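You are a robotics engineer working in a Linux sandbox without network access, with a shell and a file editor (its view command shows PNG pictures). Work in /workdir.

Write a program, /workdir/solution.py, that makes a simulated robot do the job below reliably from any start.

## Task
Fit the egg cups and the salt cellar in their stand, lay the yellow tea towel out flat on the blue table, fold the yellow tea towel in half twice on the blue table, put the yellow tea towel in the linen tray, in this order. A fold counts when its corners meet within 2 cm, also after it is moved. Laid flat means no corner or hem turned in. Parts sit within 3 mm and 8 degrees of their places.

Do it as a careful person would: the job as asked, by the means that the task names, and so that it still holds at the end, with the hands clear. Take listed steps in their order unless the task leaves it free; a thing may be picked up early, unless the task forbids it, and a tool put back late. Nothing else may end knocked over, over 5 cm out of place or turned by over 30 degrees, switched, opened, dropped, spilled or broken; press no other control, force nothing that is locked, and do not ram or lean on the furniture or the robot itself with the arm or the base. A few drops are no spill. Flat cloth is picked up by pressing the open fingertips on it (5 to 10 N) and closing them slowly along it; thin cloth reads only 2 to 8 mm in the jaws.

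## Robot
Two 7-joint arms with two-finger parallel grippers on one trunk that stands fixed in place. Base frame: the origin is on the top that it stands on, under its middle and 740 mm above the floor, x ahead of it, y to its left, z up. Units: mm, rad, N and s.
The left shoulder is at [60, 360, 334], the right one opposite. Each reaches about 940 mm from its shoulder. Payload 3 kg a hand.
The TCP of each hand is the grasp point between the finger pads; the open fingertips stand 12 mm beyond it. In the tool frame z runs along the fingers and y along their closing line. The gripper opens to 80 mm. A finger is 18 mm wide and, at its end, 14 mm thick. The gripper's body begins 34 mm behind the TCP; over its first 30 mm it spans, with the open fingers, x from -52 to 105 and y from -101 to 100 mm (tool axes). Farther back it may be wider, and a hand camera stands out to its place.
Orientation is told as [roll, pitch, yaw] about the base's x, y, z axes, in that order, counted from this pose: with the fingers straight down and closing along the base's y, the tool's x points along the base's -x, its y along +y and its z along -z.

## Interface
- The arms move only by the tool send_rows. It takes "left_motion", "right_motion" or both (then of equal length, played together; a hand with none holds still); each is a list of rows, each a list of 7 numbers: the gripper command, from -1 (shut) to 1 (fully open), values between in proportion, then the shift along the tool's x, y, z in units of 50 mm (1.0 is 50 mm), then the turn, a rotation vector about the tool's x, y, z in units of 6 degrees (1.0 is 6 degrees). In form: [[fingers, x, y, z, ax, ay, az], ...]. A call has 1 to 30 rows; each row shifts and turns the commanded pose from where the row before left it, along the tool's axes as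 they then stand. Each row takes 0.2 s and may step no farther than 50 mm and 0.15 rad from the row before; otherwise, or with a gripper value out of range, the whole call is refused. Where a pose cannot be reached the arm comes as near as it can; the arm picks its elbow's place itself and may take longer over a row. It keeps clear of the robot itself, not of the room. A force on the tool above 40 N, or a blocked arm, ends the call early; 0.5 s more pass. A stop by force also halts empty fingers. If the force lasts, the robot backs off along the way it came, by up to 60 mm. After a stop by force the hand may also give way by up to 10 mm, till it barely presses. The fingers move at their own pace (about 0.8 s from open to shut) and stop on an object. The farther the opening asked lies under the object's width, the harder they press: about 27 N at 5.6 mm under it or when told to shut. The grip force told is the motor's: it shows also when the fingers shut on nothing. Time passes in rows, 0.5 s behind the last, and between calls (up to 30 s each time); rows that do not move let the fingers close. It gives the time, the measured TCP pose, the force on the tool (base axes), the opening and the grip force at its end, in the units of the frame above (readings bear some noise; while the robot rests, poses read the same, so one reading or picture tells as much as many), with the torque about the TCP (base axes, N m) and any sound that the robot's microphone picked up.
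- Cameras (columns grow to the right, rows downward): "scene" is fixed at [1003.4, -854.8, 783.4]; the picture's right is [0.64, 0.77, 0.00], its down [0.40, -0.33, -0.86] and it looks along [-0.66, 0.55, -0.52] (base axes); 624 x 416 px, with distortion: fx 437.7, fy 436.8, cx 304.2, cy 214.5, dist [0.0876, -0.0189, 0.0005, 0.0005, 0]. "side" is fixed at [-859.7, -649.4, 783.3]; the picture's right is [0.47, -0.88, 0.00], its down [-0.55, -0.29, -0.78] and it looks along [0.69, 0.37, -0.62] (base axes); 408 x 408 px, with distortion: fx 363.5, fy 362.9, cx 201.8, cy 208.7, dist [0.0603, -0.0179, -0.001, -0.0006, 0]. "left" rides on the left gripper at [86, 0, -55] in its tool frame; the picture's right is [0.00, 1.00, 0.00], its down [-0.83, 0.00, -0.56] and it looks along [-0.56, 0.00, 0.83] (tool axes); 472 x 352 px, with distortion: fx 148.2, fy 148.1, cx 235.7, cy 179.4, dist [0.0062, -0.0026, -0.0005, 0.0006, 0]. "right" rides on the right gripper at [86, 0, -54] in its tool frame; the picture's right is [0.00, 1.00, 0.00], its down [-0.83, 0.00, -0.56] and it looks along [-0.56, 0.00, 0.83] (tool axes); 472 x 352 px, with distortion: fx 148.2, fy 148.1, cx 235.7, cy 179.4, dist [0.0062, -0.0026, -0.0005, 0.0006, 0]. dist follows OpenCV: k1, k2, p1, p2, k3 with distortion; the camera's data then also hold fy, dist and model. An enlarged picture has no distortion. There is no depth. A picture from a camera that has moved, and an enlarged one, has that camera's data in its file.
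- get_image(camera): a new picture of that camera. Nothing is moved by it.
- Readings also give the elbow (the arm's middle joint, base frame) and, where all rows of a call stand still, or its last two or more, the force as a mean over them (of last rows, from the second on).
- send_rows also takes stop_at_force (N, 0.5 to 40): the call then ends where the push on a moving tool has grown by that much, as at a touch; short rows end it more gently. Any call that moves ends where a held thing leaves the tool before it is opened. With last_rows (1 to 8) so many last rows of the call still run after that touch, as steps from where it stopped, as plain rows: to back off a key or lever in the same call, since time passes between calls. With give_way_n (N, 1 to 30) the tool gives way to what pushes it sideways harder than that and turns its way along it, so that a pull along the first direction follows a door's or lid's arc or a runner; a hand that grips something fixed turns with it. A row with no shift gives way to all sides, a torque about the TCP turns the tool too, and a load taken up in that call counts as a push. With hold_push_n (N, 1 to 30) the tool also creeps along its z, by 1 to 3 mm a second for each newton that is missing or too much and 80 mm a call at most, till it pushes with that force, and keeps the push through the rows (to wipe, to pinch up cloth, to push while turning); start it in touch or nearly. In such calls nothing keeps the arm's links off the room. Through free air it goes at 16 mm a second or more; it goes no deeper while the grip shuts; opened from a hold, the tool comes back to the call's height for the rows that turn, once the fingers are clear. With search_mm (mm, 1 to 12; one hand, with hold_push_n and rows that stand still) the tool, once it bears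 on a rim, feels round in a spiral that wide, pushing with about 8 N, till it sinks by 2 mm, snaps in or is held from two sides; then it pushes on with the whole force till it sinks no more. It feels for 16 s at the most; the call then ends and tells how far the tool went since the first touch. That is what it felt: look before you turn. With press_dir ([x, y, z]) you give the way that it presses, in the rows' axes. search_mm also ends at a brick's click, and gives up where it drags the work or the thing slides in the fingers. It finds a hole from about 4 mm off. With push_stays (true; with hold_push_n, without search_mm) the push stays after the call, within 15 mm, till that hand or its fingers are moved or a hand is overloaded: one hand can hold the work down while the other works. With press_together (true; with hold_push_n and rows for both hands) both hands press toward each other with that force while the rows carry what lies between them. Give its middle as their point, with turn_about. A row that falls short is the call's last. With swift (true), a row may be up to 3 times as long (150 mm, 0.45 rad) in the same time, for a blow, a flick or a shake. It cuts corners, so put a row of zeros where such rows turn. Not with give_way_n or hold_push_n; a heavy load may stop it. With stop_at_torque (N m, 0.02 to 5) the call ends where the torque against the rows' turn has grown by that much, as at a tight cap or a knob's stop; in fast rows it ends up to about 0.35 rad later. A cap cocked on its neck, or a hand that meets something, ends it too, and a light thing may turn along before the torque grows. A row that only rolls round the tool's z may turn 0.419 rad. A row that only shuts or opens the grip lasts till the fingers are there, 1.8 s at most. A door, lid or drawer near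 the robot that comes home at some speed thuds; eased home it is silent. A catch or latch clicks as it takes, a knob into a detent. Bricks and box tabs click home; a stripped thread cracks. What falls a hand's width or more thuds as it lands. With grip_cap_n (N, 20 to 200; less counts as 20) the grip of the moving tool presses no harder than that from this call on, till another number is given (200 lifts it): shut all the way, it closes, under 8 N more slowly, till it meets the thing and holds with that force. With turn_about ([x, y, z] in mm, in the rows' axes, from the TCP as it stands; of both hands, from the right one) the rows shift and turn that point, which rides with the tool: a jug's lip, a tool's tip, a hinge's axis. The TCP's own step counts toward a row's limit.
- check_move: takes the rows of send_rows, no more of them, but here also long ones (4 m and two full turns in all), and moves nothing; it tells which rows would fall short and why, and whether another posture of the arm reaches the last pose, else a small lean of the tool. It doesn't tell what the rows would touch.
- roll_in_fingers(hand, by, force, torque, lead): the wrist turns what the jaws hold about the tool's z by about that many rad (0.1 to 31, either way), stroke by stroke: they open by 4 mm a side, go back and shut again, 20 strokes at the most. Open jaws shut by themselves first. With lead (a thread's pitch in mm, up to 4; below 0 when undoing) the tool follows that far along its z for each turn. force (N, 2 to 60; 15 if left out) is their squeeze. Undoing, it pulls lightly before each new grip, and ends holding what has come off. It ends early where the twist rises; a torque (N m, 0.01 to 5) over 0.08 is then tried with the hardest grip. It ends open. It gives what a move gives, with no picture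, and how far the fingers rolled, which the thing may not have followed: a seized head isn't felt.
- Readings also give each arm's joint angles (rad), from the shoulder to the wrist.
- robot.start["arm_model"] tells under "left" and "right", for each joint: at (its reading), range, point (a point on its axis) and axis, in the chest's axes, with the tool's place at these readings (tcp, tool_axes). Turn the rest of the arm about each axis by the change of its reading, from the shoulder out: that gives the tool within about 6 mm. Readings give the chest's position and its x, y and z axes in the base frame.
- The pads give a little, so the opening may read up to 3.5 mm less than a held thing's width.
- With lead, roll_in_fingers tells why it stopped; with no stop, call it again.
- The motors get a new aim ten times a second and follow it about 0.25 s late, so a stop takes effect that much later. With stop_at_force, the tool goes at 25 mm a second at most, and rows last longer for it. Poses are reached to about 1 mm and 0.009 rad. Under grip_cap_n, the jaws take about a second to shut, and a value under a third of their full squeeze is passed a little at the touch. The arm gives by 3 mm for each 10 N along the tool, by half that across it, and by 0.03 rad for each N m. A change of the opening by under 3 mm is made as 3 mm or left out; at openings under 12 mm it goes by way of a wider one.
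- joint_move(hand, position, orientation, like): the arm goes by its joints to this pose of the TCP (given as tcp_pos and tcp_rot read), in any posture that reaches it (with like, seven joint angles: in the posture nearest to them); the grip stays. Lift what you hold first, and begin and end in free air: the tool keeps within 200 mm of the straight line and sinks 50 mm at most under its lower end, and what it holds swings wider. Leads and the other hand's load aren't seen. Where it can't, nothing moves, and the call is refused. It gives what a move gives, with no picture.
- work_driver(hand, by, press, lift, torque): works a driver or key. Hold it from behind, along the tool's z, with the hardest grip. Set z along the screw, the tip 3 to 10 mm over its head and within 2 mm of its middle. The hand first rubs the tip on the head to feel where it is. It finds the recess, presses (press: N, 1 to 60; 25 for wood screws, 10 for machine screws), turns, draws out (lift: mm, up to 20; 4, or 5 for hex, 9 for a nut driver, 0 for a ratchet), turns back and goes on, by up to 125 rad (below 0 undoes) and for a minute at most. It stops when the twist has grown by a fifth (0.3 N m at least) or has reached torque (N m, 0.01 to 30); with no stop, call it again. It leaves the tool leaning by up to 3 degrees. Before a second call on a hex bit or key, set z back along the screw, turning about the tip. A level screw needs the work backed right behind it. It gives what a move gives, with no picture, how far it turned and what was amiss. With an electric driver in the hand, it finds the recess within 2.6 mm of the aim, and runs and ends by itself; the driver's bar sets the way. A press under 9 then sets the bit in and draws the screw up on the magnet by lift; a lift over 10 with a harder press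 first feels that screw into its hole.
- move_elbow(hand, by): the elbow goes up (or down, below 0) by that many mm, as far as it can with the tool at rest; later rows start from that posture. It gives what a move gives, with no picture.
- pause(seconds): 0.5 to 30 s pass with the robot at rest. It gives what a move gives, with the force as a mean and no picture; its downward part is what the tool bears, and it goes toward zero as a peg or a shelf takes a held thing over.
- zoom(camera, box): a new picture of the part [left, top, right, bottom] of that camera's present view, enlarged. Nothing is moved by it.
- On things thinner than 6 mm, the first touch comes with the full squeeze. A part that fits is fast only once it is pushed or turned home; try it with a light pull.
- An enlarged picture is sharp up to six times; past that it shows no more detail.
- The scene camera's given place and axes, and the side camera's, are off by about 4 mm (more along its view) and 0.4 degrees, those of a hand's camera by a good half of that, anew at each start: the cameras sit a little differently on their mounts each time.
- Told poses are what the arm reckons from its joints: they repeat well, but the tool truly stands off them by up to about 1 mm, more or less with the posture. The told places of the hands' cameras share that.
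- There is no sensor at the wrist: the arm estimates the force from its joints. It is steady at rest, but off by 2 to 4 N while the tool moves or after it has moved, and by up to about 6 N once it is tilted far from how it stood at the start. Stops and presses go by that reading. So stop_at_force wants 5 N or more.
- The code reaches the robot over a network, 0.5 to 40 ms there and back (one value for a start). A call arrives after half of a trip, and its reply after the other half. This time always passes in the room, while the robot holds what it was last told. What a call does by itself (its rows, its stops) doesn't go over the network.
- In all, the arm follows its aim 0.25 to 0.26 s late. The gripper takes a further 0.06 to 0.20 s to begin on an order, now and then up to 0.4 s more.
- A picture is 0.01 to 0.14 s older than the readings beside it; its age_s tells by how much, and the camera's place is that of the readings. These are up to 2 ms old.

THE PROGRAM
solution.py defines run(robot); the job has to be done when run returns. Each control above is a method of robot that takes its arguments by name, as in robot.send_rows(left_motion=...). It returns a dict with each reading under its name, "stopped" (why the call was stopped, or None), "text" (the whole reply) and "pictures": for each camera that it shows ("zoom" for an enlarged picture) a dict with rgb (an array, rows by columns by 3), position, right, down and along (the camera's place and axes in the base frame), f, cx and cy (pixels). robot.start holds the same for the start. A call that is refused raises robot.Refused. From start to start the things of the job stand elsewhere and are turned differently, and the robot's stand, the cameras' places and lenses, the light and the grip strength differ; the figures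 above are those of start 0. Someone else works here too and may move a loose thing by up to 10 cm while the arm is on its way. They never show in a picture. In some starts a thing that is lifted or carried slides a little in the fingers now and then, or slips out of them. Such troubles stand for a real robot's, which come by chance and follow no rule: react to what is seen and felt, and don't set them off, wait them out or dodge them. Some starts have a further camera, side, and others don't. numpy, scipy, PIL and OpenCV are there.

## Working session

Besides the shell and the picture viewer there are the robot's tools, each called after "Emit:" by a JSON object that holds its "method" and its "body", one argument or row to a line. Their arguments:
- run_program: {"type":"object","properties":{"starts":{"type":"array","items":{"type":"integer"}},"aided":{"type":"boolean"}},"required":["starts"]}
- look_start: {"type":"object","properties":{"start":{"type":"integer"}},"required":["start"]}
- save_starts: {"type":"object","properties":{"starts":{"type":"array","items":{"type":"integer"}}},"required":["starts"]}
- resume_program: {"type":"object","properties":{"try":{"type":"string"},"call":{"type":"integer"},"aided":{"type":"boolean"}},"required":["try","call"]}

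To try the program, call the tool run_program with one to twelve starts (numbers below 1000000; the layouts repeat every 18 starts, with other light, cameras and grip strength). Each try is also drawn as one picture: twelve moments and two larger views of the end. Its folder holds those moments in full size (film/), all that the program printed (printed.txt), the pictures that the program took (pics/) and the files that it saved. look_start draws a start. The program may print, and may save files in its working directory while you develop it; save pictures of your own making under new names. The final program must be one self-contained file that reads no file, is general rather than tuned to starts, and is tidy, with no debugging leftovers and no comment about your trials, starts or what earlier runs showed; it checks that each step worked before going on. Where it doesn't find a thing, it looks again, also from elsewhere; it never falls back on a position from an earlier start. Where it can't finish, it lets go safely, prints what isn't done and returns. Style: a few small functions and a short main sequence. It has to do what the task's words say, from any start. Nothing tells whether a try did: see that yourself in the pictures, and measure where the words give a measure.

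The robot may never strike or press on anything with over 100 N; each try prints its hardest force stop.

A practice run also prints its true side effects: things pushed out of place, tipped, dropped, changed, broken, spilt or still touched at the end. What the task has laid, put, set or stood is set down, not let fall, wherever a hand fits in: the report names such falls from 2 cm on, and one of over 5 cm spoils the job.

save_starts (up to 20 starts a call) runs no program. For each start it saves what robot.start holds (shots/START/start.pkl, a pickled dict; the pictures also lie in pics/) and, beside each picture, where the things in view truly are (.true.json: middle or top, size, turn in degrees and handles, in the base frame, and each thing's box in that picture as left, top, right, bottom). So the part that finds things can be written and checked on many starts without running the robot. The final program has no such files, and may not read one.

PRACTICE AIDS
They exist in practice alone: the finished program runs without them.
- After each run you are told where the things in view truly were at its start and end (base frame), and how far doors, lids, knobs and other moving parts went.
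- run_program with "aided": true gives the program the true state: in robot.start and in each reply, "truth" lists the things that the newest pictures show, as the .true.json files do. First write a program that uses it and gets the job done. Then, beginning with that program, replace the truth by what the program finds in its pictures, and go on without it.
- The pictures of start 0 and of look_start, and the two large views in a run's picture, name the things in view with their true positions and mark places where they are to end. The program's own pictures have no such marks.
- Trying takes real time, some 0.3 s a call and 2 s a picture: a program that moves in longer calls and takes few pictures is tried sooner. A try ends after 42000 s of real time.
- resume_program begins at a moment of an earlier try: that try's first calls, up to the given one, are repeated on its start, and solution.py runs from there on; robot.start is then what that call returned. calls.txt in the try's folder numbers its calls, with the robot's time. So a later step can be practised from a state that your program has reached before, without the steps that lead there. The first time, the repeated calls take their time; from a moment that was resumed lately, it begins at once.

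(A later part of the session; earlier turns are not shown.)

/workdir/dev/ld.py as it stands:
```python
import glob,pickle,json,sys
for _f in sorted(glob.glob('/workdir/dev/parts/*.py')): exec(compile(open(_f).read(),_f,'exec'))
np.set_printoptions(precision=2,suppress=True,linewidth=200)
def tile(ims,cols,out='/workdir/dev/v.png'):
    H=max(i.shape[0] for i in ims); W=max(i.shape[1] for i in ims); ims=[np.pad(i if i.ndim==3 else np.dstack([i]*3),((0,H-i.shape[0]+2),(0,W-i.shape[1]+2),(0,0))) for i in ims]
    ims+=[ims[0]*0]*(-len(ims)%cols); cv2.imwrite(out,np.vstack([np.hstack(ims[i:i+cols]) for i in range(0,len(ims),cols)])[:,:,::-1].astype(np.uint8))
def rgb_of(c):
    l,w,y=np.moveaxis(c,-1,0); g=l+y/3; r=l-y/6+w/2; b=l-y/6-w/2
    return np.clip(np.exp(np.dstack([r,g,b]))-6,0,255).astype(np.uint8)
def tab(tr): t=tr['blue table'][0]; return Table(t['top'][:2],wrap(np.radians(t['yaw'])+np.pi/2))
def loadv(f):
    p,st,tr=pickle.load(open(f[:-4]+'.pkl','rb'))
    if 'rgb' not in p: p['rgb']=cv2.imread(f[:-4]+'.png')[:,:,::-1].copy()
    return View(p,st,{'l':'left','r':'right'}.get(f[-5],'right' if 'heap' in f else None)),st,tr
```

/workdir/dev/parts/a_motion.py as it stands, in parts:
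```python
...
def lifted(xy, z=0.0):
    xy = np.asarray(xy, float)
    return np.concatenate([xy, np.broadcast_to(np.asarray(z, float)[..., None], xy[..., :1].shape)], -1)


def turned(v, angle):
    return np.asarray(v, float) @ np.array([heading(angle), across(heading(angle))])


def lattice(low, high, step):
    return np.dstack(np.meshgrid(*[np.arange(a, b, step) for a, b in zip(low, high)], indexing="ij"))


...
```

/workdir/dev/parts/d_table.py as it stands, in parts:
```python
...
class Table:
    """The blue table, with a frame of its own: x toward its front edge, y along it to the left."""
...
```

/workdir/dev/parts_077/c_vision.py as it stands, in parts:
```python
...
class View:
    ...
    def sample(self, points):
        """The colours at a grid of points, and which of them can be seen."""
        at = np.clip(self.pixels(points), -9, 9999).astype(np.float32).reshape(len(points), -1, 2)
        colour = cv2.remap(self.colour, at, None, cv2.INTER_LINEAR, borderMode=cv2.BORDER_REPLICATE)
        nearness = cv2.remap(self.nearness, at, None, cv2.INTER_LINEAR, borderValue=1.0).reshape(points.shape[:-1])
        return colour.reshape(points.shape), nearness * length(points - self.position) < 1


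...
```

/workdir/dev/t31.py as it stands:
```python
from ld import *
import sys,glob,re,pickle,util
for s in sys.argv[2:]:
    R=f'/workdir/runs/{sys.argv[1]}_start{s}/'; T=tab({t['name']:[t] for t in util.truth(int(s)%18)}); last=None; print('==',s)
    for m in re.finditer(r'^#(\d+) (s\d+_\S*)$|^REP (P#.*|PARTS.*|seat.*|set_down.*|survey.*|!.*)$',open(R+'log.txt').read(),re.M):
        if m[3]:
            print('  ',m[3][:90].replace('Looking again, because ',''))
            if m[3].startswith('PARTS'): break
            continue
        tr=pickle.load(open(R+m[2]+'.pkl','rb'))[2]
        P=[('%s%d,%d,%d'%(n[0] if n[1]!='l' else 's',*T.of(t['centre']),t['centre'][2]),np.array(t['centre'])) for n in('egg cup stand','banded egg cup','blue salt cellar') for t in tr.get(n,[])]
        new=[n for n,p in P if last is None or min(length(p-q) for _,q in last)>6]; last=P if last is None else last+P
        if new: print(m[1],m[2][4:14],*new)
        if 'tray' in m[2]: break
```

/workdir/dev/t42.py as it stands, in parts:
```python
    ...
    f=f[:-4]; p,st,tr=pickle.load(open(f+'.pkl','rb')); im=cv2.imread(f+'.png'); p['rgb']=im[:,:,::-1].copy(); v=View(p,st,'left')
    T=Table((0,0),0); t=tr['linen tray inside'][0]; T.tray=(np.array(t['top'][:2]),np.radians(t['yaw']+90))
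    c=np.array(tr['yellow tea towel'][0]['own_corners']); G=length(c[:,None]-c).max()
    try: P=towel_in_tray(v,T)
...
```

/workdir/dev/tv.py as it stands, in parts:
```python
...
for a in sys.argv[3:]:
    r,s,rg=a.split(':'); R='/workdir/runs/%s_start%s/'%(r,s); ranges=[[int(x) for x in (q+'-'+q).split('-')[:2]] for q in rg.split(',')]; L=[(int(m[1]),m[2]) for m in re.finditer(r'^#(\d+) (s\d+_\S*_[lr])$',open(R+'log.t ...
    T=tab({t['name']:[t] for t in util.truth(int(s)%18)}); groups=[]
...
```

```bash
cd /workdir/dev; python3 t31.py 079 192 199 194 | grep -v "refit_stan\|seat_part_" | cut -c1-125 | head -90
```

```text
== 192
3 survey_par e292,-391,8 b29,-391,26 b153,-267,26 b122,-402,26 b-50,-240,26 s221,-253,35
   survey #3 t9 True stand [-1,-5] seated 0 c1 c3 c1 c2 s3
   set_down #18 l p0.0
   P#37 the part is not in the fingers
40 survey_par b151,-322,19
   survey #46 t90 True stand [-2,-2] seated 0 c1 c1 c3 s2 cL5
   set_down #66 l p1.1
69 survey_par b164,73,26
   survey #81 t200 True stand [-1,-1] seated 0 c3 c5 c4 c6 s8
   seat #114 l p0.4 1 off 1 z34
   P#123 the part is not in the fingers
127 survey_par b7,-441,19
   survey #139 t317 True stand [-2,-2] seated 1 c4 c3 s6 cL5
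   set_down #172 l p0.4
176 survey_par b117,-115,26
   survey #180 t420 True stand [-2,-2] seated 1 c1 c1 c1 s1
   seat #200 l p0.2 2 off 1 z34
   P#207 the part is not in the fingers
211 survey_par b-4,-237,19
   survey #215 t493 True stand [-2,-2] seated 2 c1 s1 cL6
224 look_close b90,63,26
   P#224 an egg cup is no longer where it was
229 survey_par b76,62,26
   survey #238 t552 True stand [2,-4] seated 2 c3 cL6 sL22
   set_down #264 r p0.1
   PARTS FAILED
== 199
3 survey_par e222,-417,8 b79,-300,26 b171,-217,26 b-98,-469,26 b172,-301,26 s176,-132,35
   survey #8 t24 True stand [-1,1] seated 0 c0 c1 c1 c2 s1
   set_down #25 l p0.0
   P#38 the stand is no longer where it was
   survey #47 t106 True stand [0,2] seated 0 c0 c2 c1 c2 s1
   set_down #74 l p0.4
   P#74 a hand cannot get to its place
   survey #81 t176 True stand [-1,2] seated 0 c1 c0 c2 c4 s1
   set_down #109 l p0.4
   P#109 a hand cannot get to its place
   survey #116 t247 True stand [-1,2] seated 0 c0 c1 c2 c4 s1
   set_down #141 l p0.4
   P#141 a hand cannot get to its place
   survey #149 t313 True stand [-1,0] seated 0 c1 c0 c3 c4 s1
   set_down #174 l p0.4
   P#174 a hand cannot get to its place
   survey #182 t384 True stand [0,1] seated 0 c0 c2 c6 c3 s1
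   set_down #207 l p0.4
   P#207 a hand cannot get to its place
   survey #221 t462 True stand [1,-1] seated 0 c3 c4 c1 c3 s0
   set_down #246 l p0.4
   P#246 a hand cannot get to its place
   PARTS FAILED
== 194
3 survey_par e234,-413,8 b166,-168,26 b68,-352,26 b251,-103,26 b89,-241,26 s250,-282,35
   survey #3 t9 True stand [-1,-7] seated 0 c6 c6 c7 c6 s6
   set_down #18 l p0.0
   seat #50 l p0.4 1 off 1 z34
   P#59 the part is not in the fingers
   survey #68 t118 True stand [-2,-5] seated 1 c5 c4 c5 s8
   seat #91 l p0.2 2 off 1 z34
   seat #110 l p0.0 3 off 2 z34
   P#119 the part is not in the fingers
   survey #126 t212 True stand [-1,-5] seated 3 c7 s8
   seat #146 l p0.0 4 off 1 z34
   P#179 the salt cellar is no longer where it was
   survey #182 t285 True stand [-1,-6] seated 5
```

```bash
cd /workdir/dev; cat t44.py | head -20; python3 t44.py 079 193 load_tray 0 14 60 | cut -c1-210 | tail -32
```

```text
import glob,re,sys,numpy as np
def S(a): return str(np.round(a).astype(int).tolist()).replace(' ','')
d=glob.glob('../runs/%s_start%s'%(sys.argv[1],sys.argv[2]))[0]; L=open(d+'/log.txt').read().split('\n')
st=[i for i,l in enumerate(L) if l.startswith('>> '+sys.argv[3])][int(sys.argv[4])]; n=0
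for i in range(st,len(L)):
    l=L[i]
    if l.startswith('#') and ('send_rows' in l or 'joint_mov' in l):
        t=re.sub(r' q\[[^]]*\] e\[[^]]*\]|send_rows t [0-9.]*|joint_mov t [0-9.]*','',l); t=re.sub(r'(\d)\.\d([ \]])',r'\1\2',t)
        C=np.array(eval(L[i+1].split()[1]),float) if L[i+1].startswith('   C') else None
        n+=1
        if n>int(sys.argv[5]): print(t[:140],'' if C is None else 'x%s y%s z%s'%(S(C[:,0]),S(C[:,1]),S(C[:,2])))
        if n>=int(sys.argv[6]): break
#485  l [180 7 16 8 -0 5] F[2,-1,0] w41.9/0  x[386,387,383,383] y[212,199,202,199] z[1,2,1,6]
#486  l [180 7 15 8 -0 5] F[0,-1,3] w41.9/0  x[386,387,383,383] y[212,199,202,199] z[1,2,1,6]
#487  l [180 7 15 8 -0 4] F[0,1,5] w41.5/0  x[386,387,383,383] y[212,199,202,199] z[1,2,1,6]
#488  l [180 7 14 8 -0 4] F[0,-1,6] w41.9/0  x[386,387,383,383] y[212,199,202,199] z[1,2,1,6]
#489  l [178 28 15 8 -0 5] F[1,-2,6] w4.7/25  x[382,385,381,378] y[207,192,195,195] z[1,2,1,5]
#490  l [178 29 15 8 -0 5] F[2,-2,1] w4.7/26  x[382,385,381,378] y[207,192,195,195] z[1,2,1,5]
#491  l [177 29 33 8 -0 5] F[1,0,-1] w4.7/25  x[382,385,381,378] y[207,192,195,195] z[1,2,1,5]
#492  r [383 53 126 -270 -42 -0] F[-2,1,0] w43.7/0  
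#493  r [418 52 50 90 -42 -0] F[-3,0,-2] w79.7/0  x[382,385,381,378] y[207,192,195,195] z[1,2,1,5]
#494  r [362 52 -0 90 -42 -0] F[-5,-1,1] w79.7/0  x[382,385,381,378] y[206,192,194,194] z[1,2,1,5]
#495  r [353 53 44 90 -42 -0] F[-3,0,1] w79.7/0  x[382,385,381,378] y[206,191,194,194] z[1,2,1,5]
#496  r [378 52 20 90 -42 -0] F[-5,-1,-1] w11.8/7  x[382,386,382,378] y[206,191,193,194] z[1,2,1,5]
#497  r [378 52 20 90 -42 -0] F[-5,-1,0] w5.0/12  x[382,386,383,378] y[206,190,193,194] z[1,2,1,5]
#498  l [160 99 224 7 11 1] F[1,1,0] w4.7/25 r [356 121 224 97 -19 -24] F[-5,1,0] w4.7/11  x[385,390,395,375] y[171,175,164,182] z[101,116,111,107]
#499  l [428 220 224 -89 -0 -11] F[2,-2,-1] w4.3/25 r [429 20 223 0 -25 28] F[-3,0,0] w4.7/11  x[474,474,462,485] y[-13,-20,-23,-3] z[94,112,109,99]
#500  l [187 220 60 -89 -0 -11] F[3,0,-1] w4.3/25 r [189 22 59 -0 -13 15] F[-2,1,0] w4.7/12  x[326,305,305,321] y[-12,-22,-23,-5] z[1,5,1,4]
#501  l [-58 219 35 -90 -8 10] F[1,0,1] w4.3/25 r [-58 22 32 -0 -15 1] F[-3,0,0] w4.7/12  x[90,69,69,86] y[-5,-17,-18,3] z[6,10,6,9]
#502  l [-59 219 35 -90 -8 10] F[1,0,0] w30.4/0 r [-58 22 33 -0 -15 1] F[-3,0,0] w56.4/0  x[90,70,69,88] y[-4,-17,-18,3] z[6,10,6,8]
#503  l [-59 219 71 -90 -8 10] F[0,-1,-1] w30.4/0 r [-58 22 68 -0 -15 1] F[-2,0,-1] w56.4/0  x[90,70,69,87] y[-4,-17,-18,3] z[6,10,6,8]
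#504  l [11 220 150 -90 -8 10] F[0,-1,0] w30.4/0 r [12 21 148 -0 -15 1] F[-2,2,1] w56.4/0  x[90,70,69,87] y[-4,-17,-18,3] z[6,10,6,8]
#506  r [-30 -849 459 -120 -0 0] F[-1,0,0] w56.4/0  
#507  l [120 106 350 -90 -0 0] F[1,0,-2] w30.4/0  
#509  l [120 106 350 -90 -0 0] F[1,0,-2] w30.4/0  
#511  l [117 106 128 -90 0 -0] F[1,-1,0] w30.4/0  
#512  l [117 105 52 -90 0 -0] F[0,1,-1] w30.4/0  
#513  l [117 106 29 -90 0 -0] F[2,1,1] w30.4/0  
#514  l [117 106 29 -90 0 -0] F[1,2,1] w3.7/41  
#515  l [103 246 29 -203 -0 0] F[-1,0,0] w4.0/41  
#516  l [103 246 29 -203 -0 0] F[0,0,0] w19.8/0  
#517  l [102 246 159 -203 0 0] F[0,0,-1] w19.8/0  
#518  l [147 351 350 -90 -0 0] F[2,0,0] w19.8/0  
#520  l [143 359 350 -90 -0 0] F[1,0,0] w19.8/0  
```

```bash
cd /workdir/dev; for s in 193 208 200 198; do ls ../runs/079_start$s/*.png | tail -14 | sed 's/.*\///' | tr '\n' ' '; echo; done
```

```text
s64_fold_once_l.png s65_fold_once_r.png s66_twice_folded_l.png s67_twice_folded_r.png s68_see_tray_l.png s69_see_tray_l.png s70_twice_folded_l.png s71_twice_folded_r.png s72_loaded_s.png s73_see_tray_l.png s74_see_tray_l.png s75_see_tray_l.png s76_see_tray_l.png s77_end_s.png 
s62_fold_once_l.png s63_fold_once_r.png s64_twice_folded_l.png s65_twice_folded_r.png s66_see_tray_l.png s67_see_tray_l.png s68_twice_folded_l.png s69_twice_folded_r.png s70_loaded_s.png s71_see_tray_l.png s72_see_tray_l.png s73_see_tray_l.png s74_see_tray_l.png s75_end_s.png 
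s60_fold_once_l.png s61_fold_once_r.png s62_twice_folded_l.png s63_twice_folded_r.png s64_see_tray_l.png s65_see_tray_l.png s66_twice_folded_l.png s67_twice_folded_r.png s68_loaded_s.png s69_see_tray_l.png s70_see_tray_l.png s71_see_tray_l.png s72_see_tray_l.png s73_end_s.png 
s86_flatten_l.png s87_flatten_r.png s88_flatten_l.png s89_flatten_r.png s90_see_tray_l.png s91_see_tray_l.png s92__l.png s93__r.png s94_flatten_l.png s95_flatten_r.png s96_check_cameras_l.png s97_check_cameras_r.png s98_check_cameras_l.png s99_check_cameras_r.png 
```

```bash
cd /workdir/dev; cat t42.py; cat > t54.py <<'E'
from ld import *
import re
ims=[]
for s in sys.argv[2:]:
    R='/workdir/runs/%s_start%s/'%(sys.argv[1],s); L=open(R+'log.txt').read()
    for m in re.finditer(r'(s\d+_see_tray_l)\n(?:[^#].*\n)*?REP intray',L):
        v,st,tr=loadv(R+m[1]+'.png'); T=tab(tr) if 'blue table' in tr else Table((210,-100),0); t=tr['linen tray inside'][0]
        C=np.array(tr['yellow tea towel'][0]['own_corners']); c=np.array(t['top'][:2]); a=np.radians(t['yaw'])+np.pi/2
        if turned(C[:,:2].mean(0)-c,-a)[0]>0: a+=np.pi
        g=lattice((-175,-130),(175,130),.8); col,_=v.sample(lifted(c+turned(g,a),9.)); im=rgb_of(col).copy()
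        for p in turned(C[:,:2]-c,-a): q=((p-(-175,-130))/.8).astype(int); cv2.circle(im,(int(q[1]),int(q[0])),1,(255,0,0),-1)
        cv2.putText(im,s,(5,430),0,.6,(0,0,0),2); ims.append(im); break
tile(ims,4)
E
python3 t54.py 079 193 208 200 198 196 197
```

```text
import glob,sys,pickle,re
exec(''.join(open(f).read() for f in sorted(glob.glob('parts/*.py'))))
np.set_printoptions(precision=0,suppress=True,linewidth=200)
ims=[]
for f in sys.argv[1:]:
    f=f[:-4]; p,st,tr=pickle.load(open(f+'.pkl','rb')); im=cv2.imread(f+'.png'); p['rgb']=im[:,:,::-1].copy(); v=View(p,st,'left')
    T=Table((0,0),0); t=tr['linen tray inside'][0]; T.tray=(np.array(t['top'][:2]),np.radians(t['yaw']+90))
    c=np.array(tr['yellow tea towel'][0]['own_corners']); G=length(c[:,None]-c).max()
    try: P=towel_in_tray(v,T)
    except Trouble: print(f[-30:],'none'); continue
    k=P.corners; print(f[8:],'G%d'%G,'m%.1f'%P.misfit(TWICE_FOLDED),length(k-np.roll(k,1,0)),abs(P.points).max(0),length(P.tips-k))
    g=lattice(-TRAY_HALF-20,TRAY_HALF+20,1.); px=v.pixels(lifted(T.tray[0]+turned(g,T.tray[1]),9)).astype(np.float32); o=cv2.remap(im,px[...,0],px[...,1],cv2.INTER_LINEAR)
    e=(P.edge+TRAY_HALF+20).astype(int); e=e[(e>=0).all(1)&(e<o.shape[:2]).all(1)]; o[e[:,0],e[:,1]]=(0,0,255); ims.append(o)
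while len(ims)%6 and len(ims)>6: ims.append(0*ims[0])
cv2.imwrite('v.png',np.vstack([np.hstack(ims[i:i+6]) for i in range(0,len(ims),6)]))
```

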